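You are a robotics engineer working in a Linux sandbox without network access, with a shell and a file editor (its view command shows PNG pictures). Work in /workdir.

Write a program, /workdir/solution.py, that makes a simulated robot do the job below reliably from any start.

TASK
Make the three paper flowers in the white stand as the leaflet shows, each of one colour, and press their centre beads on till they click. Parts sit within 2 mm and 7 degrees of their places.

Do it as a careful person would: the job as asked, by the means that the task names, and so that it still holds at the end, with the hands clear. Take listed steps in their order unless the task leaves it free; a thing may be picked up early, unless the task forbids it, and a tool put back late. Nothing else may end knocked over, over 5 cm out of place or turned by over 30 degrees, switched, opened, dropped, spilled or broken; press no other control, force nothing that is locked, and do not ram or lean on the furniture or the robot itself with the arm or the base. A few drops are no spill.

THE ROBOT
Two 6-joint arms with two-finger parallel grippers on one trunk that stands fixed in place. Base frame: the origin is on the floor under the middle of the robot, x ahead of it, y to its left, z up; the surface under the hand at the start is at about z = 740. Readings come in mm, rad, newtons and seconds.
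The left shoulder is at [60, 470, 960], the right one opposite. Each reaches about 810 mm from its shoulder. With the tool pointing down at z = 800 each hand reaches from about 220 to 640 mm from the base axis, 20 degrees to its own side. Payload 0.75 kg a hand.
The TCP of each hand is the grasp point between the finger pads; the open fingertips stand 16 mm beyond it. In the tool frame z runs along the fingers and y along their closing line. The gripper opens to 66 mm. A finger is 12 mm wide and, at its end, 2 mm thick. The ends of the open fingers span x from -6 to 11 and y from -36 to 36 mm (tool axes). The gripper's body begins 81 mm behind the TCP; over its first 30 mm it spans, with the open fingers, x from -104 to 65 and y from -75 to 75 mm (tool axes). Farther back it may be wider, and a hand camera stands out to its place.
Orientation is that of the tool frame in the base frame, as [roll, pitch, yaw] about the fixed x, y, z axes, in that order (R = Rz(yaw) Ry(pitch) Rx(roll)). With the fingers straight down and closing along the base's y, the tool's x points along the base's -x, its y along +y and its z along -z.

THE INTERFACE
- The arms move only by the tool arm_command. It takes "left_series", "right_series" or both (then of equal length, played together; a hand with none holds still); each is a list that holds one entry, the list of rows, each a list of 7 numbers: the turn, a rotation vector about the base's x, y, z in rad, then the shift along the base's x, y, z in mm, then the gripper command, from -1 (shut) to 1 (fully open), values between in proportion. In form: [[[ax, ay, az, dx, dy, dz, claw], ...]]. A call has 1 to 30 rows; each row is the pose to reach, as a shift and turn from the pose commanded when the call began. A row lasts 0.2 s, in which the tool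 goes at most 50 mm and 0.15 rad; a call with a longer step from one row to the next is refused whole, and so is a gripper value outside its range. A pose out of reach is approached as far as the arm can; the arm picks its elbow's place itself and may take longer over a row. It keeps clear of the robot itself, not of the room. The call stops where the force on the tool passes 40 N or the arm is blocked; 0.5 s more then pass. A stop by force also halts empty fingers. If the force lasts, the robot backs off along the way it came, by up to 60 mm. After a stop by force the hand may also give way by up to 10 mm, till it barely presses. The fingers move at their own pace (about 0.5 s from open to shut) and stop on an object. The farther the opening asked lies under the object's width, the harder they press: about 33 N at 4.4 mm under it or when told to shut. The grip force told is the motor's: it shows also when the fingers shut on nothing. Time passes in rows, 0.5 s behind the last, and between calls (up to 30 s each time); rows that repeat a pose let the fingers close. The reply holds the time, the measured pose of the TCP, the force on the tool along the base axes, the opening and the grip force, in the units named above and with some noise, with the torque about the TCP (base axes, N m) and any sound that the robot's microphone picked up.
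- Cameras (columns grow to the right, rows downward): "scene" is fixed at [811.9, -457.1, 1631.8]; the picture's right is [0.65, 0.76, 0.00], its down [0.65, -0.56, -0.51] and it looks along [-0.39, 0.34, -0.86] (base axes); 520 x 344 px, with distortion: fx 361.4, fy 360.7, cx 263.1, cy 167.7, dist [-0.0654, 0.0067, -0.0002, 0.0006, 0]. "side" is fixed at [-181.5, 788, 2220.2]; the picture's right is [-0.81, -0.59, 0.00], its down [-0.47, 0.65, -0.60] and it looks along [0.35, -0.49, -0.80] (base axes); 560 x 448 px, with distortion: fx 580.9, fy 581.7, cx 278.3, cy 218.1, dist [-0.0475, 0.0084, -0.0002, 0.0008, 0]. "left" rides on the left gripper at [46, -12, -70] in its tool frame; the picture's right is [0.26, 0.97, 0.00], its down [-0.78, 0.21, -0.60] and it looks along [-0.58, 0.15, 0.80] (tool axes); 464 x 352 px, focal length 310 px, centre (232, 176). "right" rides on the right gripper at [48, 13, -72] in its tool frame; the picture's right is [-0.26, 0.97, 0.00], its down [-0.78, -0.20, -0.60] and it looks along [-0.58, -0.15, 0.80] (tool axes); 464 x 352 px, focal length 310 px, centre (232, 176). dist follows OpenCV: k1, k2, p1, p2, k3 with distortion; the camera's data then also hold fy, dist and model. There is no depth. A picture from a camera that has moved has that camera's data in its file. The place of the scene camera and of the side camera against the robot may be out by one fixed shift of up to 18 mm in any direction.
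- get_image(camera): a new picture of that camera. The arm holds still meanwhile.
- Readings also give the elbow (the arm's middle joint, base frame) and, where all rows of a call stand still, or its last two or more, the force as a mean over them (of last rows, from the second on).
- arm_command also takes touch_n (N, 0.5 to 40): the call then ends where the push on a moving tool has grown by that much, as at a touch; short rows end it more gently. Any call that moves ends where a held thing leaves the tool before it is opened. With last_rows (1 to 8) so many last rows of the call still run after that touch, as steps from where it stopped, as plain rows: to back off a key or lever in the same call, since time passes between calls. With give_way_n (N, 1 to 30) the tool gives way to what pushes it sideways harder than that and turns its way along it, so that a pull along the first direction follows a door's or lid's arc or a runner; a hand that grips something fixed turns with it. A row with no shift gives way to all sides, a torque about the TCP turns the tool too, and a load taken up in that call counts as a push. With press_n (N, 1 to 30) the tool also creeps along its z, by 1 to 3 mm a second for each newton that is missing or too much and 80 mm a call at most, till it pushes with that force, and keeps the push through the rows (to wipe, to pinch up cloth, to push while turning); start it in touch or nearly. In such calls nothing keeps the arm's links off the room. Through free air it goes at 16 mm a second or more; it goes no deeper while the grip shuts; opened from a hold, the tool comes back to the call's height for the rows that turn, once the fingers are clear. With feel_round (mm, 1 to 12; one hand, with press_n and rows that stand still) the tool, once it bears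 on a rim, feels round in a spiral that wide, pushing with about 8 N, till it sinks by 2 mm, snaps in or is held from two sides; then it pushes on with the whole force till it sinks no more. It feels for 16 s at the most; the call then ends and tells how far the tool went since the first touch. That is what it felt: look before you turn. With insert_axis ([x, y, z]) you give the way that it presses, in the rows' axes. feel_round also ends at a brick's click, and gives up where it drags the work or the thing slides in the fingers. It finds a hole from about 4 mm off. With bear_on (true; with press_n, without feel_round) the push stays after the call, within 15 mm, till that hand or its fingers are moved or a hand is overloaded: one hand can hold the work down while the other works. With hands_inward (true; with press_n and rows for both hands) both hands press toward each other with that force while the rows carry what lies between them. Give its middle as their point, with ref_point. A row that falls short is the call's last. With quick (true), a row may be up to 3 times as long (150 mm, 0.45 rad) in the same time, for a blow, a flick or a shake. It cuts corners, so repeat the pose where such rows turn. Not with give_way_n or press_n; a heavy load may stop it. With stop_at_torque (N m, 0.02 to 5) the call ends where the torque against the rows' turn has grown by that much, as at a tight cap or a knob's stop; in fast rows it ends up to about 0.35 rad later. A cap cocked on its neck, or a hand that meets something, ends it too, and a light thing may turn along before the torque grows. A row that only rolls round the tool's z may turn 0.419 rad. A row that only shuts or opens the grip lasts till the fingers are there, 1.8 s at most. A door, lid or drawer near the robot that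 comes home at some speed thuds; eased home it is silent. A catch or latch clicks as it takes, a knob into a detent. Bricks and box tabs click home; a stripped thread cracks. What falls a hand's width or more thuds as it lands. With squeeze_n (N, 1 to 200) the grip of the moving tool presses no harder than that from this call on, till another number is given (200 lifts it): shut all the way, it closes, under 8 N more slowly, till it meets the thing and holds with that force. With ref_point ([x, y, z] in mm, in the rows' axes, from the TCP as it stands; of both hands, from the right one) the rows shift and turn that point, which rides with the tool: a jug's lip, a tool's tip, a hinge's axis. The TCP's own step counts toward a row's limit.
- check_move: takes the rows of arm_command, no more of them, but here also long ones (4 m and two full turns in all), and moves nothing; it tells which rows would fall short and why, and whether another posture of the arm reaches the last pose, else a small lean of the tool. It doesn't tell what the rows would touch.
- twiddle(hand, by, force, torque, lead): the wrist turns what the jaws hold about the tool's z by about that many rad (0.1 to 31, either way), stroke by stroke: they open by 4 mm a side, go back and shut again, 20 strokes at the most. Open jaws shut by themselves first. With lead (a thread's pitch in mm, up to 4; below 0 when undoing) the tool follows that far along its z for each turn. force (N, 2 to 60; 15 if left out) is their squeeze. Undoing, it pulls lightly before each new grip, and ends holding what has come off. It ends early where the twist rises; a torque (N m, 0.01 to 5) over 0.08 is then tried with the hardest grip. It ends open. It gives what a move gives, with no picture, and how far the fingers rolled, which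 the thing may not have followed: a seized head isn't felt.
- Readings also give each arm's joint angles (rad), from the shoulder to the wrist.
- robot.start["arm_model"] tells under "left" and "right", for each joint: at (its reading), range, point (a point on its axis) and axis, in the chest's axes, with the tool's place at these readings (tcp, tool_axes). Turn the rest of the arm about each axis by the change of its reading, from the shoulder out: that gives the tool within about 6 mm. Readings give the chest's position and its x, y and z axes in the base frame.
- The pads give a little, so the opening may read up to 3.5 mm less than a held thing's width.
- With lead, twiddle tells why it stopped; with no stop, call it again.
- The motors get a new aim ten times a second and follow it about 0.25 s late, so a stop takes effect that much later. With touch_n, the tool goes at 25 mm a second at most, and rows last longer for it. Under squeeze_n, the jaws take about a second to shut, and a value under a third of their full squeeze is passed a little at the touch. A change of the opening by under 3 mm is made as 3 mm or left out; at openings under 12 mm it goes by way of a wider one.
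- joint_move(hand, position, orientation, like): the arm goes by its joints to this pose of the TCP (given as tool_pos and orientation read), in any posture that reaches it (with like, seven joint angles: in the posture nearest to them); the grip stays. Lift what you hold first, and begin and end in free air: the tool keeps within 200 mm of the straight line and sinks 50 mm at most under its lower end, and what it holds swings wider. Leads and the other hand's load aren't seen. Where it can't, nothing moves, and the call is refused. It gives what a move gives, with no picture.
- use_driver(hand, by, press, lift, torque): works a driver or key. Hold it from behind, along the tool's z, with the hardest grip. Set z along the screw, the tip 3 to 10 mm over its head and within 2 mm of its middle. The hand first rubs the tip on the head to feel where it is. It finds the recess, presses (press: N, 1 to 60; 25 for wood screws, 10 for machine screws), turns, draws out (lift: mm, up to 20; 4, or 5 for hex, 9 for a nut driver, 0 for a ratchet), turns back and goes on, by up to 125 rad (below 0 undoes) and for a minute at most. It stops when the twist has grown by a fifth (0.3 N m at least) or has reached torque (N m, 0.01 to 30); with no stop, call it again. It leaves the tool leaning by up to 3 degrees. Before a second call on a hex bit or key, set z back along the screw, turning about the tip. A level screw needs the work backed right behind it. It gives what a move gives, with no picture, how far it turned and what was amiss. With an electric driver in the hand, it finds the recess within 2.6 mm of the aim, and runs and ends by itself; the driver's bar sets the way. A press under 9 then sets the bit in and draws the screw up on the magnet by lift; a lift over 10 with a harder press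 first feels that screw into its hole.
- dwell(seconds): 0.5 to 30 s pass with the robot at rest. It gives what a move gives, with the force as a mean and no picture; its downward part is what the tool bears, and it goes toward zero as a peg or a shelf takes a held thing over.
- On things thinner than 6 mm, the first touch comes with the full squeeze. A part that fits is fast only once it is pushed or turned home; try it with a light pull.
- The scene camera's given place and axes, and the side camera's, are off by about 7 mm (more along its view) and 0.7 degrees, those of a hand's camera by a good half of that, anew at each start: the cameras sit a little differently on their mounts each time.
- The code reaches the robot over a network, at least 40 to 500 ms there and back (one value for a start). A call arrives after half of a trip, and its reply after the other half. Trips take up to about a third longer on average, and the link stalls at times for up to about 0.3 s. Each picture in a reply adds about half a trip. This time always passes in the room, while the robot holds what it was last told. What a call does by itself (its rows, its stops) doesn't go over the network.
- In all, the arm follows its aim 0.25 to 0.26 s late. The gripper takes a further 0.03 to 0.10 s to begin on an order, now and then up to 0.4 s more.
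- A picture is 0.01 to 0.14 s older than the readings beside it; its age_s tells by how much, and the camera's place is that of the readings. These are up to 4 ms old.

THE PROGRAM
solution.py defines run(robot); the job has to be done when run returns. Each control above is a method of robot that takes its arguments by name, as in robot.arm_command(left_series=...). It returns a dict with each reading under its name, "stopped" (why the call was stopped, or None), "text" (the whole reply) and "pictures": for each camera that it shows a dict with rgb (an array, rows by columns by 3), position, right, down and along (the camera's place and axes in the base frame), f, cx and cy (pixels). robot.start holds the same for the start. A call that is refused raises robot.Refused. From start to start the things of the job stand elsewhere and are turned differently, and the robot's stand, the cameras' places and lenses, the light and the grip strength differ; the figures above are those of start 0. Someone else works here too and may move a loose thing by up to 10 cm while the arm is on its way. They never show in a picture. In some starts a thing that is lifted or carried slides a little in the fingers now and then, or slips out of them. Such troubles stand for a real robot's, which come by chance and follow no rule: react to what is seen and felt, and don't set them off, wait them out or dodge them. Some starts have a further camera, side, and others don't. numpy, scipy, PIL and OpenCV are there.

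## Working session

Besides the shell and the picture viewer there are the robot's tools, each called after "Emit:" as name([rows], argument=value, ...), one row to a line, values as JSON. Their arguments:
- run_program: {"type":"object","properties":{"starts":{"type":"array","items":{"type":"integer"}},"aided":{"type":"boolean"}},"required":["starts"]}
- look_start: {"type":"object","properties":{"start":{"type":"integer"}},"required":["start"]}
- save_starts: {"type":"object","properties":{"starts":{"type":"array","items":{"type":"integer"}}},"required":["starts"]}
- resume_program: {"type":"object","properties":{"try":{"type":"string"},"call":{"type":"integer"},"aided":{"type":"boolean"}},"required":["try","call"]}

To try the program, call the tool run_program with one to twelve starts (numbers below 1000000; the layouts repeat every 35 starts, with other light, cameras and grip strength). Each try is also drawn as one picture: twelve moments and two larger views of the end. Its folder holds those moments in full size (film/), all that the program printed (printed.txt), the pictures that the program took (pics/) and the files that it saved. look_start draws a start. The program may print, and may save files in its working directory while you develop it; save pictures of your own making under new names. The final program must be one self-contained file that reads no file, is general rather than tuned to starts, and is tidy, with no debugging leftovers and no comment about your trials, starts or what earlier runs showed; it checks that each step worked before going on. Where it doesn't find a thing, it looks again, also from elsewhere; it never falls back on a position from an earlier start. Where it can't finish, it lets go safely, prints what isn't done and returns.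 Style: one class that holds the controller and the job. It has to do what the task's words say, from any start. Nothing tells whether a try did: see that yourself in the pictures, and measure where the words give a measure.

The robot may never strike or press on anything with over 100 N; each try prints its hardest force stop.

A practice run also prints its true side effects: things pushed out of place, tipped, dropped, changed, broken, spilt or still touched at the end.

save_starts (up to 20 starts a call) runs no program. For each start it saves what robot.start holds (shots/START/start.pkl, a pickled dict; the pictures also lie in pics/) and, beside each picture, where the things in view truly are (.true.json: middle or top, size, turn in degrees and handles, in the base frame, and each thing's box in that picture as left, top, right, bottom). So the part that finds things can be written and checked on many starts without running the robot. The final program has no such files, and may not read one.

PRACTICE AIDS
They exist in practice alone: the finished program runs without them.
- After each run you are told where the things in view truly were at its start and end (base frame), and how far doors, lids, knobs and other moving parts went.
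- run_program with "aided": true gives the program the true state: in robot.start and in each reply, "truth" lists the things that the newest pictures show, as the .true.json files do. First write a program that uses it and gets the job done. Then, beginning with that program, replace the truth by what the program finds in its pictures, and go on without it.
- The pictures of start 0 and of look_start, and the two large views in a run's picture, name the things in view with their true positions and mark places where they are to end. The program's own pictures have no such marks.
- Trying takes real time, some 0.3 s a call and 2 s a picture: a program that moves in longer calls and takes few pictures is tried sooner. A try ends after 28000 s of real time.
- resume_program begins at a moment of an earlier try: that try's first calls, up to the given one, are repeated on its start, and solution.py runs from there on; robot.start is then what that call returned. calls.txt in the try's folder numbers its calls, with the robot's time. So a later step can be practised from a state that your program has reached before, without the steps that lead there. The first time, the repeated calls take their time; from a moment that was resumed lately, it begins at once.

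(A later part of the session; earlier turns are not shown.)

```bash
cd /workdir && ls && wc -l src/*.py && cat src/a_geometry.py src/b_shapes.py
```

```text
__pycache__
dev
pics
runs
shots
solution.py
src
src_old1
src_old2
src_old3
start0
states
view
   184 src/a_geometry.py
   236 src/b_shapes.py
   214 src/c1_vision.py
   419 src/c2_find.py
    43 src/d_head.py
   148 src/e_calib.py
   215 src/f_move.py
   173 src/g_stock.py
   154 src/h_plan.py
   266 src/i_skills.py
   231 src/j_job.py
     4 src/z_run.py
  2287 total
"""Assembles the three paper flowers in their stand.

Lengths are in mm and angles in rad; a pose is a 4 x 4 matrix in the base frame.
"""
from collections import Counter
from itertools import chain
from types import SimpleNamespace as Record

import cv2
import numpy as np
from scipy.optimize import least_squares, linear_sum_assignment
from scipy.spatial import ConvexHull
from scipy.spatial.transform import Rotation

# ---------------------------------------------------------------- the robot

SIDES = ("left", "right")
MIRROR = {"left": 1.0, "right": -1.0}
SHOULDER = {side: np.array([60.0, 470.0 * MIRROR[side], 960.0]) for side in SIDES}
LINKS = np.array([305.85, 300.0, 199.75])
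ELBOW_KINK = np.arctan2(59.55, 300)
TOOL_AXES = np.array([[0.0, 0.0, 1.0], [0.0, 1.0, 0.0], [-1.0, 0.0, 0.0]])
UP = np.array([0.0, 0.0, 1.0])
OPEN = 66.0
TABLE_Z = 740.0
BOARD_Z = 748.0
# The joint angles that are used: short of the stops, of a straight elbow and of a straight wrist.
JOINT_LOW = np.array([-2.0, -2.4, 0.36, -2.0, 0.28, -2.98])
JOINT_HIGH = np.array([2.0, -0.175, 2.6, 2.0, 2.12, 2.98])
# How stiff the joints are, in N m a rad.
STIFFNESS = np.array([43.0, 265.0, 227.0, 10.0, 37.0, 10.0])


def rotation(axis, angle):
    """Rotation matrices about the x (0), y (1) or z (2) axis."""
    angle = np.asarray(angle, float)
    i, j = (axis + 1) % 3, (axis + 2) % 3
    matrix = np.zeros(angle.shape + (3, 3))
    matrix[..., axis, axis] = 1
    matrix[..., i, i] = matrix[..., j, j] = np.cos(angle)
    matrix[..., j, i] = np.sin(angle)
    matrix[..., i, j] = -np.sin(angle)
    return matrix


def turn(vector):
    return Rotation.from_rotvec(vector).as_matrix()


def turn_between(start, end):
    """The rotation vector that takes one pose's orientation to another's."""
    return Rotation.from_matrix(end[:3, :3] @ start[:3, :3].T).as_rotvec()


def frame(position=(0.0, 0.0, 0.0), axes=np.eye(3)):
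    position, axes = np.asarray(position, float), np.asarray(axes, float)
    pose = np.zeros(np.broadcast_shapes(position.shape[:-1], axes.shape[:-2]) + (4, 4))
    pose[..., :3, :3], pose[..., :3, 3], pose[..., 3, 3] = axes, position, 1
    return pose


def invert(pose):
    axes = np.swapaxes(pose[..., :3, :3], -1, -2)
    return frame(-(axes @ pose[..., :3, 3:])[..., 0], axes)


def apply(pose, points):
    points = np.asarray(points, float)
    if points.ndim == 1:
        return pose[..., :3, :3] @ points + pose[..., :3, 3]
    return points @ np.swapaxes(pose[..., :3, :3], -1, -2) + pose[..., None, :3, 3]


def shifted(pose, shift):
    return frame(pose[..., :3, 3] + shift, pose[..., :3, :3])


def length(vectors):
    return np.linalg.norm(vectors, axis=-1)


def unit(vectors):
    return vectors / length(vectors)[..., None]


def wrap(angle, period=2 * np.pi):
    return (angle + period / 2) % period - period / 2


def heading(vector):
    return np.arctan2(vector[..., 1], vector[..., 0])


def leaning(azimuth, tilt):
    """Tool axes with the fingers tilted toward the azimuth and the camera on their upper side."""
    return rotation(2, azimuth) @ rotation(1, -np.asarray(tilt)) @ np.diag([1.0, -1.0, -1.0])


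def forward(side, joints, links=LINKS):
    """The tool's pose for waist, shoulder, elbow, forearm roll, wrist pitch and tool roll."""
    q = np.moveaxis(np.asarray(joints, float), -1, 0)
    waist = rotation(2, q[0])
    upper, fore = waist @ rotation(1, q[1]), waist @ rotation(1, q[1] + q[2])
    axes = fore @ rotation(0, q[3]) @ rotation(1, q[4]) @ rotation(0, q[5]) @ TOOL_AXES
    reach = links[0] * upper[..., 0] + links[1] * fore[..., 0] + links[2] * axes[..., 2]
    return frame(SHOULDER[side] + reach, axes)


def inverse(side, pose, links=LINKS):
    """Joint angles for a pose; one that is out of reach gives a straight elbow."""
    wrist = pose[..., :3, 3] - links[2] * pose[..., :3, 2] - SHOULDER[side]
    cosine = (length(wrist) ** 2 - links[0] ** 2 - links[1] ** 2) / (2 * links[0] * links[1])
    bend = np.arccos(np.clip(cosine, -1, 1))
    rise = (np.arctan2(wrist[..., 2], length(wrist[..., :2]))
            + np.arctan2(links[1] * np.sin(bend), links[0] + links[1] * np.cos(bend)))
    fore = rotation(2, heading(wrist)) @ rotation(1, bend - rise)
    m = np.swapaxes(fore, -1, -2) @ pose[..., :3, :3] @ TOOL_AXES.T
    return np.stack([heading(wrist), -rise, bend, np.arctan2(m[..., 1, 0], -m[..., 2, 0]),
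                     np.arccos(np.clip(m[..., 0, 0], -1, 1)), np.arctan2(m[..., 0, 1], m[..., 0, 2])], -1)


def joint_readings(side, q):
    """The robot's own seven joint readings for the six angles used here."""
    sign = -MIRROR[side]
    return [float(a) for a in (sign * q[0], q[1] + np.pi / 2 - ELBOW_KINK, 0, q[2] + ELBOW_KINK,
                               sign * q[3], q[4], sign * q[5])]


def jacobian(side, joints):
    """How the tool's place (3) and orientation (3) change with each joint."""
    here, nudged = forward(side, joints), forward(side, joints + 1e-5 * np.eye(6))
    turns = Rotation.from_matrix(nudged[:, :3, :3] @ here[:3, :3].T).as_rotvec()
    return np.c_[nudged[:, :3, 3] - here[:3, 3], turns].T / 1e-5


def give_under(side, joints, point, force):
    """By how much the joints fall behind their commands when a point of the tool exerts a force."""
    lever = jacobian(side, joints)
    lever = lever[:3] + np.cross(lever[3:].T, forward(side, joints)[:3, :3] @ point).T
    return force @ lever / 1000 / STIFFNESS


def read_joints(reply, side):
    """The six joint angles, with their coarse steps filled in from the tool's finer position."""
    a, sign = reply[side + "_joint angles"], -MIRROR[side]
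    joints = np.array([sign * a[0], a[1] - np.pi / 2 + ELBOW_KINK, a[3] - ELBOW_KINK, sign * a[4], a[5], sign * a[6]])
    gap = reply[side + "_tool_pos"] - forward(side, joints)[:3, 3]
    return joints + np.linalg.pinv(jacobian(side, joints)[:3], 1e-3) @ gap


def strain(joints, slack=0.0):
    """Grows as a posture nears the end of what the arm does well; infinite beyond it and the slack."""
    spare = np.minimum(joints - JOINT_LOW, JOINT_HIGH - joints) + slack
    cost = np.exp(-np.maximum(spare, 0) / [0.1, 0.04, 0.15, 0.5, 0.15, 0.05]).sum(-1)
    return np.where(spare.min(-1) > 0, cost, np.inf)


def within_reach(side, pose, reach=585.0):
    """The pose, drawn back toward the shoulder till the wrist is within a reach of it."""
    wrist = pose[:3, 3] - LINKS[2] * pose[:3, 2] - SHOULDER[side]
    excess = length(wrist[:2]) - np.sqrt(reach ** 2 - wrist[2] ** 2)
    return shifted(pose, -max(excess, 0) * unit(wrist * [1, 1, 0]))


def joint_loads(side, joints):
    """By how much the arm's weight makes each joint lead its command, and how much friction can add or take."""
    fore = LINKS[1] * np.cos(joints[1] + joints[2])
    wrist = fore + LINKS[0] * np.cos(joints[1])
    sag = [0, 0.0366 * wrist, 0.0247 * fore, 0, 0, 0] - jacobian(side, joints)[2] * [0, 0.0052, 0.0106, 0.032, 0.0233, 0]
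    return sag / 1000, np.array([4.5, 2.7 + 0.0208 * wrist, 8.2, 2.0, 2.1, 4.8]) / 1000


def after_friction(joints, commands, band, seconds):
    """Where joints with dry friction come to rest under new commands: the mean and the variance.

    A joint sticks, and only creeps, while its lead over the command is within the band.
    """
    middle, half = band.mean(0), (band[1] - band[0]) / 2
    pull = joints - commands - middle
    slips = 0.5 + 0.5 * np.tanh((np.abs(pull) - 1.2 * half) / (0.05 * half + 0.0014))
    stuck, slid = pull * np.exp(-seconds / 20), np.sign(pull) * half * np.exp(-max(seconds - 1.2, 0) / 20)
    scatter = np.array([1.1, 1.5, 2.2, 1.0, 1.2, 1.5]) / 1000
    return (commands + middle + stuck + slips * (slid - stuck),
            slips * scatter ** 2 + slips * (1 - slips) * (slid - stuck) ** 2)

# ---------------------------------------------------------------- the parts

# Each colour's hue (degrees) and least strength in the plane of log(red / green) and log(blue / green).
TINTS = {"purple": (66, 0.17), "pink": (24, 0.16), "yellow": (-78, 0.31), "green": (-125, 0.25),
         "wood": (-48, 0.2), "brown": (-39, 0.22)}
COLOURS = ("pink", "yellow", "purple")
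SIXTH = np.pi / 3
STAND_Z = 787.0
CARD_Z = 756.0
BOARD_HALF = (140.0, 125.0)
STAND_HALF = (105.0, 34.0)
PEGS = (((-88, 0, 88), (-82, 0, 82)), ((-44, 26, 96), (0,)))
PITCH = 70.0
RECESS = 3.0
STEM = 126.0
SHOULDER_Z = 100.0
BLOCK = 22.0


def ring(radius, height, x=0.0, count=24):
    angles = np.arange(count) * 2 * np.pi / count
    return np.stack([x + radius * np.cos(angles), radius * np.sin(angles), np.full(count, float(height))], 1)


def rings(*profile):
    return np.concatenate([ring(radius, height) for radius, height in profile])


def box_corners(xs, ys, zs):
    return np.array([(x, y, z) for x in xs for y in ys for z in zs], float)


def balls(points, radius):
    return np.c_[points, np.full(len(points), float(radius))]


def make_shape(solids, sheets=(), holes=(), **facts):
    """A silhouette model: convex solids, thin sheets (polygons) and holes (pairs of rings).

    Its balls (x, y, z, radius), given among the facts, stand for it as an obstacle.
    """
    pieces = [*solids, *sheets, *(rim for hole in holes for rim in hole)]
    points = np.concatenate(pieces)
    low, high = points.min(0), points.max(0)
    return Record(points=points, hull=points[ConvexHull(points).vertices], cuts=np.cumsum([len(piece) for piece in pieces])[:-1],
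                  solids=len(solids), sheets=len(sheets), centre=(low + high) / 2, size=float((high - low).max()), **facts)


def petal_shape(radii, half_angles, heights, hub):
    """Six petals, the first along x, round a hub with a hole."""
    sheets = []
    for k in range(6):
        angles = k * SIXTH + np.outer(half_angles, np.linspace(-1, 1, 5))
        grid = np.stack([radii[:, None] * np.cos(angles), radii[:, None] * np.sin(angles),
                         np.broadcast_to(heights[:, None], angles.shape)], -1)
        sheets += [np.concatenate([inner, outer[::-1]]) for inner, outer in zip(grid, grid[1:])]
    body = np.r_[balls(ring(radii[-1] - 2, heights[-1] - 2, count=30), 2),
                 balls(ring(radii[4] - 2, heights[4] - 1, count=18), 2), balls(ring(4, 3, count=3), 3)]
    return make_shape([rings((7, 0), (7, hub))], sheets, [(ring(2.95, 0), ring(2.95, hub))],
                      radius=radii[-1], height=max(heights[-1], hub), hub=hub, balls=body)


def cup_shape(radius, height, foot, curve, slit, corner, bluntness, bulge):
    t = np.array([0, .2, .4, .58, .7, .8, .88, .94, .98, 1])
    radii = 6.5 + (radius - 6.5) * (t + bulge * t * (1 - t))
    gap = np.interp(t, [0, corner], [slit, slit / 4])
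    rounding = np.sqrt(np.clip(1 - np.clip((t - corner) / (1 - corner), 0, 1) ** bluntness, 0, 1))
    return petal_shape(radii, (SIXTH / 2 - gap / 2 / radii) * rounding, foot + (height - foot) * t ** curve, 5.0)


def collar_shape():
    t = np.array([0, .15, .3, .5, .65, .78, .87, .94, .98, 1])
    along = 6.5 + 20.5 * t
    across = 6.62 * np.clip(np.sin(np.pi * (0.07 + 0.93 * t)), 0, 1) ** 0.47
    return petal_shape(np.hypot(along, across), np.arctan2(across, along), 6 + 1.8 * t ** 2, 7.8)


def bead_shape(radius=7.5, waist=11.0, height=18.5):
    dome = [(radius * np.cos(a), waist + (height - waist) * np.sin(a)) for a in np.linspace(0, 1.45, 7)]
    return make_shape([rings((radius - 0.2, 0), (radius, 0.4), *dome)], radius=radius, height=height,
                      balls=balls(box_corners([0], [0], [6.5, 11.5]), 8))


def stem_shape():
    """The green stalk; its wooden pin counts as an obstacle only."""
    solids = [rings((3.1, 0), (3.5, 0.5), (3.5, 92)), rings((3.5, 92), (7, SHOULDER_Z - 0.5), (7, SHOULDER_Z))]
    body = np.r_[balls(box_corners([0], [0], np.arange(3, STEM, 6)), 3.7), [[0, 0, SHOULDER_Z - 3, 7]]]
    return make_shape(solids, radius=3.5, height=STEM, balls=body)


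def card_shape():
    holes = [(ring(5.5, 0, x), ring(5.5, 3, x)) for x in (-PITCH, 0, PITCH)]
    return make_shape([box_corners((-98, 98), (-27, 27), (0, 3))], holes=holes, radius=27.0, height=3.0,
                      balls=balls(box_corners(np.linspace(-95, 95, 25), np.linspace(-24, 24, 5), [0]), 3.5))


def stand_shape():
    """The stand, with its origin in the middle of its top."""
    xs, ys, zs = np.linspace(-101, 101, 26), np.linspace(-30, 30, 9), (-4, -16, -28, -40)
    body = np.r_[box_corners(xs, ys[[0, -1]], zs), box_corners(xs[[0, -1]], ys[1:-1], zs), box_corners(xs[1:-1:2], ys[2:-2:2], [-4])]
    return make_shape([box_corners((-105, 105), (-34, 34), (-1, 0))], balls=balls(body, 4.5))


SHAPES = {
    "stand": stand_shape(),
    "card": card_shape(),
    "stem": stem_shape(),
    "bead": bead_shape(),
    "collar": collar_shape(),
    "large": cup_shape(28.0, 13, 2.08, 2.04, 2.0, 0.48, 4.07, 0.60),
    "middle": cup_shape(21.5, 13, 1.77, 2.01, 1.1, 0.51, 3.47, 0.55),
    "small": cup_shape(15.5, 12, 2.45, 2.34, 1.0, 0.58, 3.51, 0.47),
}
CUPS = ("large", "middle", "small")


def as_balls(kind, pose):
    body = SHAPES[kind].balls
    return np.c_[apply(pose, body[:, :3]), body[:, 3]]


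def finger_shape(opening, roots=True):
    """Both fingers in the tool frame: a wedge each, and the block that it grows from."""
    pieces = [np.r_[box_corners((-1.4, 8.7), (0, 0.2), (16,)), box_corners((-18.9, 18.7), (4.5, 22.1), (-34,))]]
    if roots:
        pieces.append(np.r_[box_corners((-15, 20), (7, 37), (-32,)), box_corners((-15, 29), (7, 37), (-52,))])
    return make_shape([(piece + [0, opening / 2, 0]) * [1, sign, 1] for piece in pieces for sign in (1, -1)])


# The hand behind the fingers, as boxes (x from, x to, half width, z from, z to): slides, camera, bracket, wrist.
HAND_BOXES = ((-32, 32, 75, -115, -78), (20, 68, 36, -115, -60), (-106, -20, 26, -142, -88), (-45, 45, 50, -245, -111))


def hand_gap(points, opening):
    """At least how far points, given in the tool frame, lie from the hand."""
    x, y, z = points[..., 0], np.abs(points[..., 1]), points[..., 2]
    back, out = 16 - z, y - opening / 2
    gap = np.max([-back, back - 52, 0.98 * (x - 8.7 - 0.2 * back), 0.94 * (-1.4 - 0.35 * back - x),
                  -out, 0.92 * (out - 2 - 0.41 * back)], 0)
    for x0, x1, half, z0, z1 in ((-19, 29, opening / 2 + 37, -80, -32), *HAND_BOXES):
        beyond = np.maximum([np.maximum(x0 - x, x - x1), y - half, np.maximum(z0 - z, z - z1)], 0)
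        gap = np.minimum(gap, np.sqrt((beyond ** 2).sum(0)))
    return gap


def hand_corners(opening):
    boxes = ((-19, 29, opening / 2 + 37, -80, -32), *HAND_BOXES)
    return np.concatenate([box_corners((x0, x1), (-half, half), (z0, z1)) for x0, x1, half, z0, z1 in boxes])


def finger_ends(opening):
    """Corners of the two fingertips and of the fingers a little way up."""
    corners = np.r_[box_corners((-1.4, 8.7), (0, 2), (16,)), box_corners((-4.9, 10.7), (0, 6), (6,))] + [0, opening / 2, 0]
    return np.r_[corners, corners * [1, -1, 1]]


def pinch_point(tilt, depth):
    """The middle of the fingers' faces at a height above their lowest corner, in the frame of the tilted tool."""
    outline = np.array([[-18.9, 0, -34], [-1.4, 0, 16], [8.7, 0, 16], [18.7, 0, -34], [-18.9, 0, -34]])
    heights = outline @ leaning(0, tilt)[2]
    heights -= heights.min() + depth
    return np.mean([a + (b - a) * ha / (ha - hb)
                    for a, b, ha, hb in zip(outline, outline[1:], heights, heights[1:]) if ha * hb < 0], 0)


def pinches(places, spins, tilts, depths, lie=np.eye(4)):
    """Tool poses in the frame of a part that lies a certain way, each with a cost.

    Places (x and z), spins and tilts (degrees), and depths (of the fingertips under the place) map to costs.
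    """
    return [(invert(lie) @ frame([x, 0, z], leaning(np.radians(spin), np.radians(tilt)))
             @ frame(-pinch_point(np.radians(tilt), depth)), places[x, z] + spins[spin] + tilts[tilt] + depths[depth])
            for x, z in places for spin in spins for tilt in tilts for depth in depths]


def petal_pinches(height, spins, depths):
    """Grasps across a cup or collar: the usual ones, and some with the very fingertips for a part that leans."""
    tilts = {30: 0, 23: 0.15, 34: 0.1, 38: 0.25, 15: 0.6, 43: 0.6, 50: 1.2, 5: 1.5, 60: 2.5, -10: 3}
    return pinches({(0, height): 0}, spins, tilts, depths) + [
        (frame(height * UP, leaning(np.radians(spin), np.radians(tilt))) @ frame([-3.6, 0, -11.5]), spins[spin] + 2 + abs(tilt - 40) / 30)
        for spin in spins for tilt in (-40, -25, 45, 55, 65, 75, 85, 95)]


def grasp_table(width, gape, squeeze, turns, upright, lying=()):
    """The ways to hold a part, which looks the same so many times in a full turn."""
    poses, costs = map(np.array, zip(*upright, *lying))
    return Record(width=width, gape=gape, squeeze=squeeze, poses=poses, costs=costs,
                  lying=np.arange(len(costs)) >= len(upright),
                  symmetry=frame(axes=rotation(2, np.arange(turns) * 2 * np.pi / turns)))


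ON_SIDE = frame(axes=rotation(1, np.pi / 2))
SIDE_TILTS = {-50: 0.3, -42: 0.1, -33: 0, -22: 0, 0: 0, 20: 0, 32: 0, 42: 0.1, 50: 0.4}
GRASPS = {
    "card": grasp_table(54, OPEN, 6, 2, pinches(
        {(x, 1.5): (x / 40) ** 2 for x in (0, 25, -25, 50, -50, 75, -75)}, {0: 0},
        {20: 0, 10: 0.1, 30: 0.1, 0: 0.4, 38: 0.5, 45: 1.2, -15: 1, -30: 1.5, -42: 2}, {3.5: 0, 0.8: 4})),
    "stem": grasp_table(7, 36, 8, 24, pinches({(0, 79): 0}, {0: 0}, {55: 0, 48: 0.3, 62: 0.4}, {5: 0}),
                        pinches({(78, 0): 0}, {0: 0, 180: 0}, SIDE_TILTS, {4.3: 0}, ON_SIDE)),
    "bead": grasp_table(15, 30, 15, 24,
                        pinches({(0, 10): 0}, {0: 0}, {30: 0, 22: 0.2, 38: 0.2, 12: 0.7, 45: 0.8, 53: 2.0}, {4: 0}),
                        pinches({(8, 0): 0, (10, 0): 0.4}, {0: 0, 180: 0}, SIDE_TILTS, {4.5: 0}, ON_SIDE)),
    "collar": grasp_table(54, OPEN, 5, 6, petal_pinches(7.3, {30: 0}, {4.5: 0, 3: 1})),
    **{kind: grasp_table(2 * SHAPES[kind].radius, min(2 * SHAPES[kind].radius + 14, OPEN), 5, 6,
                         petal_pinches(SHAPES[kind].height - 1, {30: 0, 0: 0.1, 15: 1, 45: 1}, {7: 0, 4: 0.7}))
       for kind in CUPS},
}

# The parts of a flower in the leaflet's order: height over the stem's foot, turn from the stand's row,
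# and how far over that height the part is let go.
STACK = {"stem": (0.0, 0.0, 0.0), "collar": (100.0, SIXTH / 2, 3.0), "large": (107.8, 0.0, 4.0),
         "middle": (110.8, SIXTH / 2, 7.0), "small": (113.8, 0.0, 7.5), "bead": (116.8, 0.0, 0.0)}
# Each flower's colour, its place along the stand's row, which runs to the robot's left, and its hole's depth.
FLOWERS = (("pink", PITCH, 39.0), ("purple", -PITCH, 39.0), ("yellow", 0.0, 21.0))
ROUND = ("stem", "bead")
NAMES = {"card": "card", "stem": "stem", "collar": "collar", "bead": "bead", **{kind: kind + " cup" for kind in CUPS}}
# How deep a stem is led into its hole, how far over the table a part is let go, and the cost of one more grasp.
ENTRY = 14.0
DROP = 1.5
RELAY = 5.0
TRIES_PER_GRASP = 3
# The force with which a fingertip bears on the card, in N.
NUDGE = 2.0
# The share of a part's outline that may disagree with a close picture.
FAIR_MISS = {"card": 0.15, "stem": 0.3, "bead": 0.25, "collar": 0.18, **dict.fromkeys(CUPS, 0.15)}


def side_axes(kind, direction):
    """The axes of a stem or bead that lies on its side, with its top toward a direction."""
    return rotation(2, direction) @ rotation(1, np.pi / 2 - 0.035 * (kind == "stem"))


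def leans_at(kind, rest):
    """The leans from which a part falls into a rest."""
    return np.radians([0] if rest[2, 2] < 0.5 or kind in ("card", "stem") else [0, -12, 12, -23, 23] + [-38, 38] * (kind != "bead"))
```

```bash
cd /workdir && cat src/d_head.py src/e_calib.py src/f_move.py
```

```text
# ---------------------------------------------------------------- the job

# How far joint offsets, link lengths, base place, base tilt, camera place and camera turn may be off.
ARM_ERRORS = np.array([.015, .015, .015, .06, .04, .06, 3, 3, 4, 4, 4, .006, .006, .5, .5, .5, .004, .004, .004])
FINGERTIPS = np.array([3.6, 0.0, 16.0])
# Where each hand looks at the whole table from: x, y, z, the lean's azimuth off the radial one, its tilt (degrees).
OVERVIEW = {
    "left": ((480, 385, 1105, 15, 35), (405, 200, 1020, 20, 40), (490, 260, 980, 30, 50), (335, -80, 975, 35, 50),
             (290, 105, 1000, 110, 50), (330, 330, 960, 175, 15), (300, 425, 1075, 160, 15),
             (465, 385, 1030, -170, 20), (480, 315, 1020, -160, 20), (445, 155, 990, -140, 15)),
    "right": ((470, -415, 1065, -20, 30), (550, -410, 1035, -15, 45), (545, -235, 1010, -25, 50),
              (385, -85, 980, -20, 50), (310, 110, 1035, -50, 50), (440, -115, 1080, -75, 30),
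              (530, -300, 990, -110, 35), (370, -50, 985, -145, 5), (480, -240, 985, 200, 5), (300, -205, 1050, 150, 20)),
}


class Florist:
    """Controls both arms and does the job. A step that goes wrong raises RuntimeError and is tried again."""

    def __init__(self, robot):
        self.robot = robot
        self.arms = {}
        for side in SIDES:
            picture = robot.start["pictures"][side]
            axes = Rotation.from_matrix(np.transpose([picture[name] for name in ("right", "down", "along")]))
            tool = forward(side, read_joints(robot.start, side))
            self.arms[side] = Record(mount=invert(tool) @ frame(picture["position"], axes.as_matrix()),
                                     white=white_of([picture["rgb"]]), aim=tool, grip=1.0, bias=np.zeros(6),
                                     roughness=np.ones(6), synced=False, parked=False, held=None, shot=None)
            self.set_errors(side, np.zeros(len(ARM_ERRORS)), [])
        self.take_readings(robot.start)
        self.overview = []
        self.rounds = 0
        self.troubled = False
        self.laid = None
        self.boards, self.blocks, self.easel, self.plain = [], [], None, None
        self.fixtures = np.zeros((0, 4))
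        self.stand = Record(kind="stand", pose=None, sure=False)
        self.flowers = [Record(colour=colour, x=x, depth=depth, lean=np.zeros(3), parts={}) for colour, x, depth in FLOWERS]
        stock = [("card", "green"), *[("stem", "green")] * 3, *[("collar", "green")] * 3,
                 *((kind, colour) for colour in COLOURS for kind in CUPS), *[("bead", "brown")] * 3]
        self.parts = [Record(kind=kind, colour=colour, pose=None, last=None, sure=False, placed=False) for kind, colour in stock]

    # ------------------------------------------------------------ calibration

    def arm_parts(self, side, errors=None):
        """An arm's true base, joint offsets, link lengths and camera mount."""
        arm = self.arms[side]
        e = (arm.errors if errors is None else errors) * ARM_ERRORS
        base = frame(SHOULDER[side] + e[8:11], turn([e[11], e[12], 0])) @ frame(-SHOULDER[side])
        mount = frame(FINGERTIPS + e[13:16], turn(e[16:19])) @ frame(-FINGERTIPS) @ arm.mount
        return Record(base=base, offsets=e[:6], links=LINKS + [e[6], e[7], 0], mount=mount)

    def tool_pose(self, side, joints=None, model=None):
        """Where the tool truly is at these joint readings."""
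        model = model or self.arms[side].model
        joints = self.arms[side].joints if joints is None else joints
        return model.base @ forward(side, joints + model.offsets, model.links)

    def joints_for(self, side, pose):
        """The joint readings at which the tool truly has this pose."""
        model = self.arms[side].model
        return inverse(side, invert(model.base) @ pose, model.links) - model.offsets

    def set_errors(self, side, errors, shots):
        arm = self.arms[side]
        arm.errors = errors
        arm.model = self.arm_parts(side)
        for shot in shots:
            if shot.side == side:
                shot.tool = self.tool_pose(side, shot.joints)
                shot.pose = shot.tool @ arm.model.mount

    def find_fingers(self, side, shots):
        """Places the camera on the hand by the outline of the open fingers, which stay dark in all pictures."""
        arm = self.arms[side]
        dark = np.max([shot.image for shot in shots], 0).max(2) < 0.48
        filled = np.zeros(dark.shape, np.uint8)
        for pixels in blobs(grow(grow(dark, -3), 3), 3000):
            cv2.fillConvexPoly(filled, cv2.convexHull(pixels.astype(np.int32)), 1)
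        view = Record(**vars(shots[0]))
        view.pose, view.clear = arm.mount, np.zeros(dark.shape, bool)
        view.clear[:270, 25:-25] = True
        view.masks = {"finger": grow(filled, -3) | (dark & grow(filled, 3))}
        pose, miss = fit(finger_shape(OPEN, roots=False), ["finger"], frame(), [view], (8, 8, 5e-4, 5e-4), (10, 4, 1.5, 1))
        if miss > 0.05:
            return False
        arm.mount = invert(pose) @ arm.mount
        self.set_errors(side, arm.errors, shots)
        for shot in shots:
            shot.clear, shot.masks = self.past_fingers(shot), {}
        return True

    def past_fingers(self, shot):
        """The pixels that the fingers leave free."""
        height, width = shot.image.shape[:2]
        return ~grow(render(shot, finger_shape(shot.opening), shot.tool, (0, 0, width, height)) > 0.3, 2)

    @staticmethod
    def landmarks_in(shots):
        """Cups and collars that are wholly in view, as points in the cameras' frames."""
        marks = []
        for shot in shots:
            for colour in (*COLOURS, "green"):
                for kind, guess in petal_guesses(shot, colour):
                    shape = SHAPES[kind]
                    if shown(shot, shape, guess) < 0.85:
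                        continue
                    pose, miss = fit(shape, [colour], guess, [shot], stages=(2.5, 0, 0))
                    if miss < 0.06 and shown(shot, shape, pose) > 0.93:
                        marks.append(Record(shot=shot, colour=colour, lift=shape.centre[2], level=pose[2, 2] > 0.985,
                                            local=apply(invert(shot.pose) @ pose, shape.centre)))
        return marks

    def guess_wrist(self, side, marks):
        """The wrist offsets at which the pictures agree best on where the landmarks lie."""
        steps = np.arange(-3.5, 3.6, 0.45)
        tries = np.zeros((len(steps) ** 3, 6))
        tries[:, 3:] = box_corners(steps, steps, steps)
        joints = np.array([mark.shot.joints for mark in marks]) + (tries * ARM_ERRORS[:6])[:, None]
        cameras = forward(side, joints) @ self.arms[side].mount
        ways = (cameras[..., :3, :3] @ np.array([mark.local for mark in marks])[..., None])[..., 0]
        spots = cameras[..., :2, 3] + ways[..., :2] * (BOARD_Z + 4 - cameras[..., 2:3, 3]) / ways[..., 2:]
        score = -0.05 * (tries ** 2).sum(1)
        for i, a in enumerate(marks):
            for j, b in enumerate(marks[:i]):
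                if a.colour == b.colour and a.shot is not b.shot:
                    score += np.exp(-(length(spots[:, i] - spots[:, j]) / 12) ** 2)
        return np.r_[tries[np.argmax(score)], np.zeros(len(ARM_ERRORS) - 6)]

    def adjust(self, marks, gate, use_range):
        """Fits both arms' errors and the landmarks' places to all sightings; returns each arm's good sightings."""
        groups = []
        for mark in marks:
            spot = on_level(mark.shot, project(mark.shot, apply(mark.shot.pose, mark.local)), BOARD_Z + 4)
            near = [g for g in groups if g.colour == mark.colour and length(np.mean(g.spots, 0) - spot) < gate]
            if not near:
                near = [Record(colour=mark.colour, spots=[], marks=[])]
                groups += near
            near[0].spots.append(spot)
            near[0].marks.append(mark)
        groups = [g for g in groups if len(g.marks) > 1]
        if not groups:
            return {side: 0 for side in SIDES}
        seen = {side: [(k, mark) for k, g in enumerate(groups) for mark in g.marks if mark.shot.side == side]
                for side in SIDES}
        lifts = np.array([np.median([mark.lift for mark in g.marks]) for g in groups])
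        level = np.array([np.mean([mark.level for mark in g.marks]) > 0.6 for g in groups])
        floors, doubt, count = np.full(len(groups), BOARD_Z - 2), np.full(len(groups), 5.0), len(ARM_ERRORS)

        def misfits(x, side):
            if not seen[side]:
                return np.zeros((0, 3))
            model = self.arm_parts(side, x[SIDES.index(side) * count:][:count])
            cameras = self.tool_pose(side, np.array([mark.shot.joints for _, mark in seen[side]]), model) @ model.mount
            places = x[2 * count:].reshape(-1, 3)[[k for k, _ in seen[side]]]
            due, got = apply(invert(cameras), places[:, None])[:, 0], np.array([mark.local for _, mark in seen[side]])
            return np.c_[(due[:, :2] / due[:, 2:] - got[:, :2] / got[:, 2:]) / 1e-3,
                         (due[:, 2] / got[:, 2] - 1) / 0.02 * use_range]

        def residuals(x, softness):
            errors = np.concatenate([misfits(x, side) for side in SIDES])
            squared = (errors ** 2).sum(1, keepdims=True) / softness ** 2 + 1e-9
            return np.r_[(errors * np.sqrt(np.log1p(squared) / squared)).ravel(), x[:2 * count],
                         (x[2 * count + 2::3] - lifts - floors) / doubt]

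        x = np.r_[self.arms["left"].errors, self.arms["right"].errors, np.ravel([np.mean(g.spots, 0) for g in groups])]
        for softness in (30, 8, 3):
            x = least_squares(residuals, x, args=(softness,), method="lm", ftol=1e-4).x
        if use_range:
            feet, tries = x[2 * count + 2::3] - lifts, np.linspace(-6, 6, 49)[:, None]
            nearest = np.where(feet + tries > (TABLE_Z + BOARD_Z) / 2, BOARD_Z, TABLE_Z)
            closeness = np.exp(-((feet + tries - nearest) / 1.2) ** 2) * level
            best = np.argmax(closeness.sum(1) - 0.01 * tries[:, 0] ** 2)
            floors, doubt = nearest[best], np.where(closeness[best] > 0.2, 0.7, 8.0)
            x = least_squares(residuals, x, args=(3,), method="lm", ftol=1e-4).x
        for k, side in enumerate(SIDES):
            self.set_errors(side, x[k * count:][:count], self.overview)
        return {side: int((length(misfits(x, side)) < 4).sum()) for side in SIDES}

    def calibrate(self):
        """Learns from the overview how far each arm and camera truly is from its readings."""
        marks = self.landmarks_in(self.overview)
        for side in SIDES:
            own = [mark for mark in marks if mark.shot.side == side]
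            if len(own) < 6:
                return False
            self.set_errors(side, self.guess_wrist(side, own), self.overview)
        self.adjust(marks, 25, False)
        return min(self.adjust(self.landmarks_in(self.overview), 10, True).values()) >= 9

    # ------------------------------------------------------------ moving

    def take_readings(self, reply):
        self.reply = reply
        for side, arm in self.arms.items():
            arm.joints, arm.opening = read_joints(reply, side), reply[side + "_grip_width"]

    def send(self, side, aims, **options):
        """Plays commanded poses, one a row."""
        arm = self.arms[side]
        arm.parked = False
        for first in range(0, len(aims), 21):
            batch = aims[first:first + 21]
            rows = [[*map(float, turn_between(arm.aim, aim)), *map(float, aim[:3, 3] - arm.aim[:3, 3]), arm.grip]
                    for aim in batch]
            self.take_readings(self.robot.arm_command(**{side + "_series": [rows]}, **options))
            arm.aim = batch[-1]
            if self.reply["stopped"]:
                arm.aim, arm.synced = forward(side, arm.joints - self.band(side, arm.joints).mean(0)), False
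                raise RuntimeError(f"the {side} arm stopped ({self.reply['stopped']})")

    def jump(self, side, aim):
        """Goes through free air to a commanded pose, which makes the arm's aim known exactly."""
        self.take_readings(self.robot.joint_move(
            hand=side, position=aim[:3, 3].tolist(), like=joint_readings(side, inverse(side, aim)),
            orientation=Rotation.from_matrix(aim[:3, :3]).as_euler("xyz").tolist()))
        self.arms[side].aim, self.arms[side].synced = aim, True

    def set_opening(self, side, opening):
        """Sets the opening that the next rows ask for."""
        self.arms[side].grip = float(np.clip(2 * opening / OPEN - 1, -1, 1))

    def band(self, side, joints):
        """The least and the most by which each joint at rest leads its command."""
        arm, (sag, friction) = self.arms[side], joint_loads(side, joints)
        return sag + arm.bias + np.outer([-1, 1], friction * arm.roughness)

    def follow(self, side, path):
        """Moves along a finely sampled path of joint readings, with the commands leading by the friction."""
        arm = self.arms[side]
        bands = np.linspace(self.band(side, path[0]), self.band(side, path[-1]), len(path) - 1)
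        lead, commands = path[0] - inverse(side, arm.aim), []
        for before, joints, band in zip(path, path[1:], bands):
            lead = np.clip(lead - 4 * (joints - before), *band)
            commands.append(joints - lead)
        aims, rows = forward(side, np.array(commands)), [arm.aim]
        for k, aim in enumerate(aims[1:]):
            left = length(aims[-1, :3, 3] - aim[:3, 3])
            if (length(aim[:3, 3] - rows[-1][:3, 3]) > min(46, 10 + 0.8 * left)
                    or length(turn_between(rows[-1], aim)) > 0.145):
                rows.append(aims[k])
        self.send(side, rows[1:] + [aims[-1]] * 2)

    def path_through(self, side, poses):
        """Joint readings from the present ones through true poses, finely sampled."""
        knots = [self.arms[side].joints, *(self.joints_for(side, pose) for pose in poses)]
        pieces = [np.linspace(a, b, int(np.abs((b - a) * [1, 1, 1, .5, .5, .4]).sum() / 0.006) + 2)[1:]
                  for a, b in zip(knots, knots[1:])]
        return np.concatenate([knots[:1], *pieces])

    def travel(self, side, pose, alone=True):
        """Takes the tool to a pose by the lowest way that has room, arriving from above."""
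        arm, other = self.arms[side], SIDES[1 - SIDES.index(side)]
        if alone and not self.arms[other].parked:
            self.park(other)
        if not arm.synced:
            self.jump(side, arm.aim)
        start, obstacles, best = self.tool_pose(side), self.obstacles(), None
        opening = max(arm.opening, (arm.grip + 1) * OPEN / 2)
        enough = min(22, self.room(side, np.array([start, pose]), opening, obstacles).min() - 2)
        for height in (0, 830, 880, 930, 980, 1030):
            rise = np.arange(start[2, 3] + 25, height + 25, 25) - start[2, 3]
            fall = np.arange(pose[2, 3] + 12, max(height + 25, pose[2, 3] + 13), 25)[::-1] - pose[2, 3]
            knots = [shifted(start, up * UP) for up in rise] + [shifted(pose, up * UP) for up in fall]
            path = self.path_through(side, [within_reach(side, knot) for knot in knots] + [pose])
            poses = self.tool_pose(side, path[::5])
            away = np.minimum(*(length((poses - end)[:, :3].reshape(-1, 12) * np.tile([80, 80, 80, 1], 3))
                                for end in (start, pose)))
            spare = (self.room(side, poses, opening, obstacles) - np.minimum(enough + 0.15 * away, 25)).min()
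            if best is None or spare > best[0]:
                best = spare, path
            if spare >= 0:
                break
        print('travel', side, height, round(float(best[0]), 1), len(best[1])) if height or best[0] < 0 else None  # DEBUG
        self.follow(side, best[1])

    def park(self, side):
        """Takes a hand out of the other's way."""
        arm = self.arms[side]
        rest = frame([290, 450 * MIRROR[side], 1080], leaning(np.pi, 0))
        if self.overview:
            self.travel(side, rest @ frame(axes=rotation(2, np.clip(arm.joints[5], -2.4, 2.4))), alone=False)
        else:
            self.jump(side, rest)
        arm.parked = True

    def best_aim(self, side, joints, aim, goal, point, seconds, force):
        """The next command that most surely brings a point of the tool to its place in the goal pose.

        Small turns only unsettle the wrist, so the command keeps its orientation if that is nearly right.
        """
        wanted = self.joints_for(side, goal)
        band, step = self.band(side, wanted) - give_under(side, wanted, point, force), wanted - joints
        fresh = forward(side, wanted - band.mean(0) + np.clip(step / 0.004, -1, 1) * (band[1] - band[0]) / 2)
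        if length(turn_between(aim, fresh)) < (0.02 if length(step) > 0.04 else 0.05):
            fresh = frame(fresh[:3, 3], aim[:3, :3])
        weights = np.array([1, 1, 0.3])
        levers = weights @ jacobian(side, wanted)[:3] ** 2
        draws = np.random.default_rng(0).normal(size=(600, 3))
        draws[0] = 0
        for spread in (3.0, 1.0, 0.3):
            tries = shifted(fresh, draws * spread * [1, 1, 1.5])
            rests, variances = after_friction(joints, inverse(side, tries), band, seconds)
            misses = apply(self.tool_pose(side, rests), point) - apply(goal, point)
            best = np.argmin(misses ** 2 @ weights + variances @ levers)
            fresh = tries[best]
        return fresh, rests[best]

    def glide(self, side, goal, point=FINGERTIPS, pace=8.0, rest=1, force=None):
        """Moves straight to a near pose, so many mm a row, and rests there for some rows.

        In free air it learns from the outcome. In touch it is given the force that the point is to exert.
        """
        arm = self.arms[side]
        start, before = self.tool_pose(side), arm.joints
        swing = turn_between(start, goal)
        way = apply(goal, point) - apply(start, point)
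        count = int(max(length(way) / pace, length(swing) / 0.08)) + 1
        joints, aims = before, [arm.aim]
        arm.bias *= 0.9 if force is None else 1.0
        for k in range(1, count + 1):
            axes = turn(swing * k / count) @ start[:3, :3]
            pose = frame(apply(start, point) + way * k / count - axes @ point, axes)
            aim, joints = self.best_aim(side, joints, aims[-1], pose, point, 1.0 + 0.2 * rest if k == count else 0.2,
                                        np.zeros(3) if force is None else force)
            aims.append(aim)
        self.send(side, aims[1:] + aims[-1:] * rest)
        if force is not None:
            return
        surprise, step = np.clip(arm.joints - joints, -0.008, 0.008), arm.joints - before
        arm.bias += 0.26 * surprise
        dragged = -np.sign(step) * (np.abs(step) > 0.003) * surprise / joint_loads(side, joints)[1]
        arm.roughness = np.clip(arm.roughness + 0.04 * dragged, 0.7, 1.4)

    def steer(self, side, goal, point=FINGERTIPS, within=(1.0, 1.0), tries=4, pace=8.0):
        """Glides, and corrects, till the tool's point is within so many mm of its place, sideways and in height.

        Returns the miss that is left.
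        """
        for k in range(tries + 1):
            miss = apply(self.tool_pose(side), point) - apply(goal, point)
            if k == tries or (length(miss[:2]) < within[0] and abs(miss[2]) < within[1]):
                return miss
            self.glide(side, goal, point, pace, rest=14 if length(miss) < 2 else 1)

    def rise(self, side, height, pace=7.0):
        self.glide(side, within_reach(side, shifted(self.tool_pose(side), height * UP), 602), pace=pace)

    def resting_parts(self, but=None):
        """The parts, save one, that have a known place and aren't in a hand."""
        skipped = [but, *(arm.held.part for arm in self.arms.values() if arm.held)]
        return [part for part in self.parts if part.pose is not None and not any(part is other for other in skipped)]

    def obstacles(self, but=None):
        """All that is known to stand on the table, as balls: x, y, z, radius."""
        things = [thing for thing in [self.stand, *self.resting_parts(but)] if thing.pose is not None]
        return np.concatenate([self.fixtures, *(as_balls(thing.kind, thing.pose) for thing in things)])

    def room(self, side, poses, opening, obstacles, load=True):
        """For each pose, the least gap from the hand and its load to the obstacles and the boards."""
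        held = self.arms[side].held if load else None
        corners = apply(poses, hand_corners(opening))
        gaps = [(corners[..., 2] - (BOARD_Z if load else np.minimum(self.floor_under(corners, 40), BOARD_Z))).min(-1)]
        if load:
            gaps.append(apply(poses, FINGERTIPS)[:, 2] - BOARD_Z - 4)
        wrists = apply(poses, [0, 0, -90])
        pairs = np.nonzero(length(obstacles[:, :3] - wrists[:, None]) < 200)
        local = np.einsum("nij,ni->nj", poses[pairs[0], :3, :3], obstacles[pairs[1], :3] - poses[pairs[0], :3, 3])
        near = hand_gap(local, opening)
        if held:
            shape = SHAPES[held.part.kind]
            inside = apply(invert(held.pose), local)
            beyond = np.maximum(np.abs(inside - shape.centre) - np.ptp(shape.points, axis=0) / 2, 0)
            near = np.minimum(near, length(beyond))
            gaps.append(apply(poses @ held.pose, shape.balls[:, :3])[..., 2].min(-1) - BOARD_Z - 4)
        gaps = np.min(gaps, 0)
        np.minimum.at(gaps, pairs[0], near - obstacles[pairs[1], 3])
        return gaps

    def look(self, side):
        """A picture from the hand's camera, with the camera's true place."""
        arm, picture = self.arms[side], self.robot.get_image(camera=side)["pictures"][side]
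        shot = Record(side=side, image=(picture["rgb"] / arm.white).astype(np.float32), joints=arm.joints,
                      opening=arm.opening, focal=picture["f"], centre=np.array([picture["cx"], picture["cy"]]) - 0.5,
                      tool=self.tool_pose(side), masks={})
        shot.pose = shot.tool @ arm.model.mount
        shot.clear = self.past_fingers(shot)
        arm.shot = shot
        return shot

    def look_round(self, side, offset):
        """Takes one hand's pictures of the whole table, from its usual places shifted by an offset."""
        shots = []
        self.set_opening(side, OPEN)
        for *place, azimuth, tilt in OVERVIEW[side]:
            azimuth = np.radians(azimuth) + heading(place - SHOULDER[side])
            self.travel(side, within_reach(side, frame(place + offset, leaning(azimuth, np.radians(tilt)))))
            shots.append(self.look(side))
        return shots

    def new_offset(self):
        """A shift that makes each round of pictures differ from those before it."""
        self.rounds += 1
        return apply(frame(axes=rotation(2, 2.4 * self.rounds)), [22.0, 0.0, 0.0]) * (self.rounds > 1)
```

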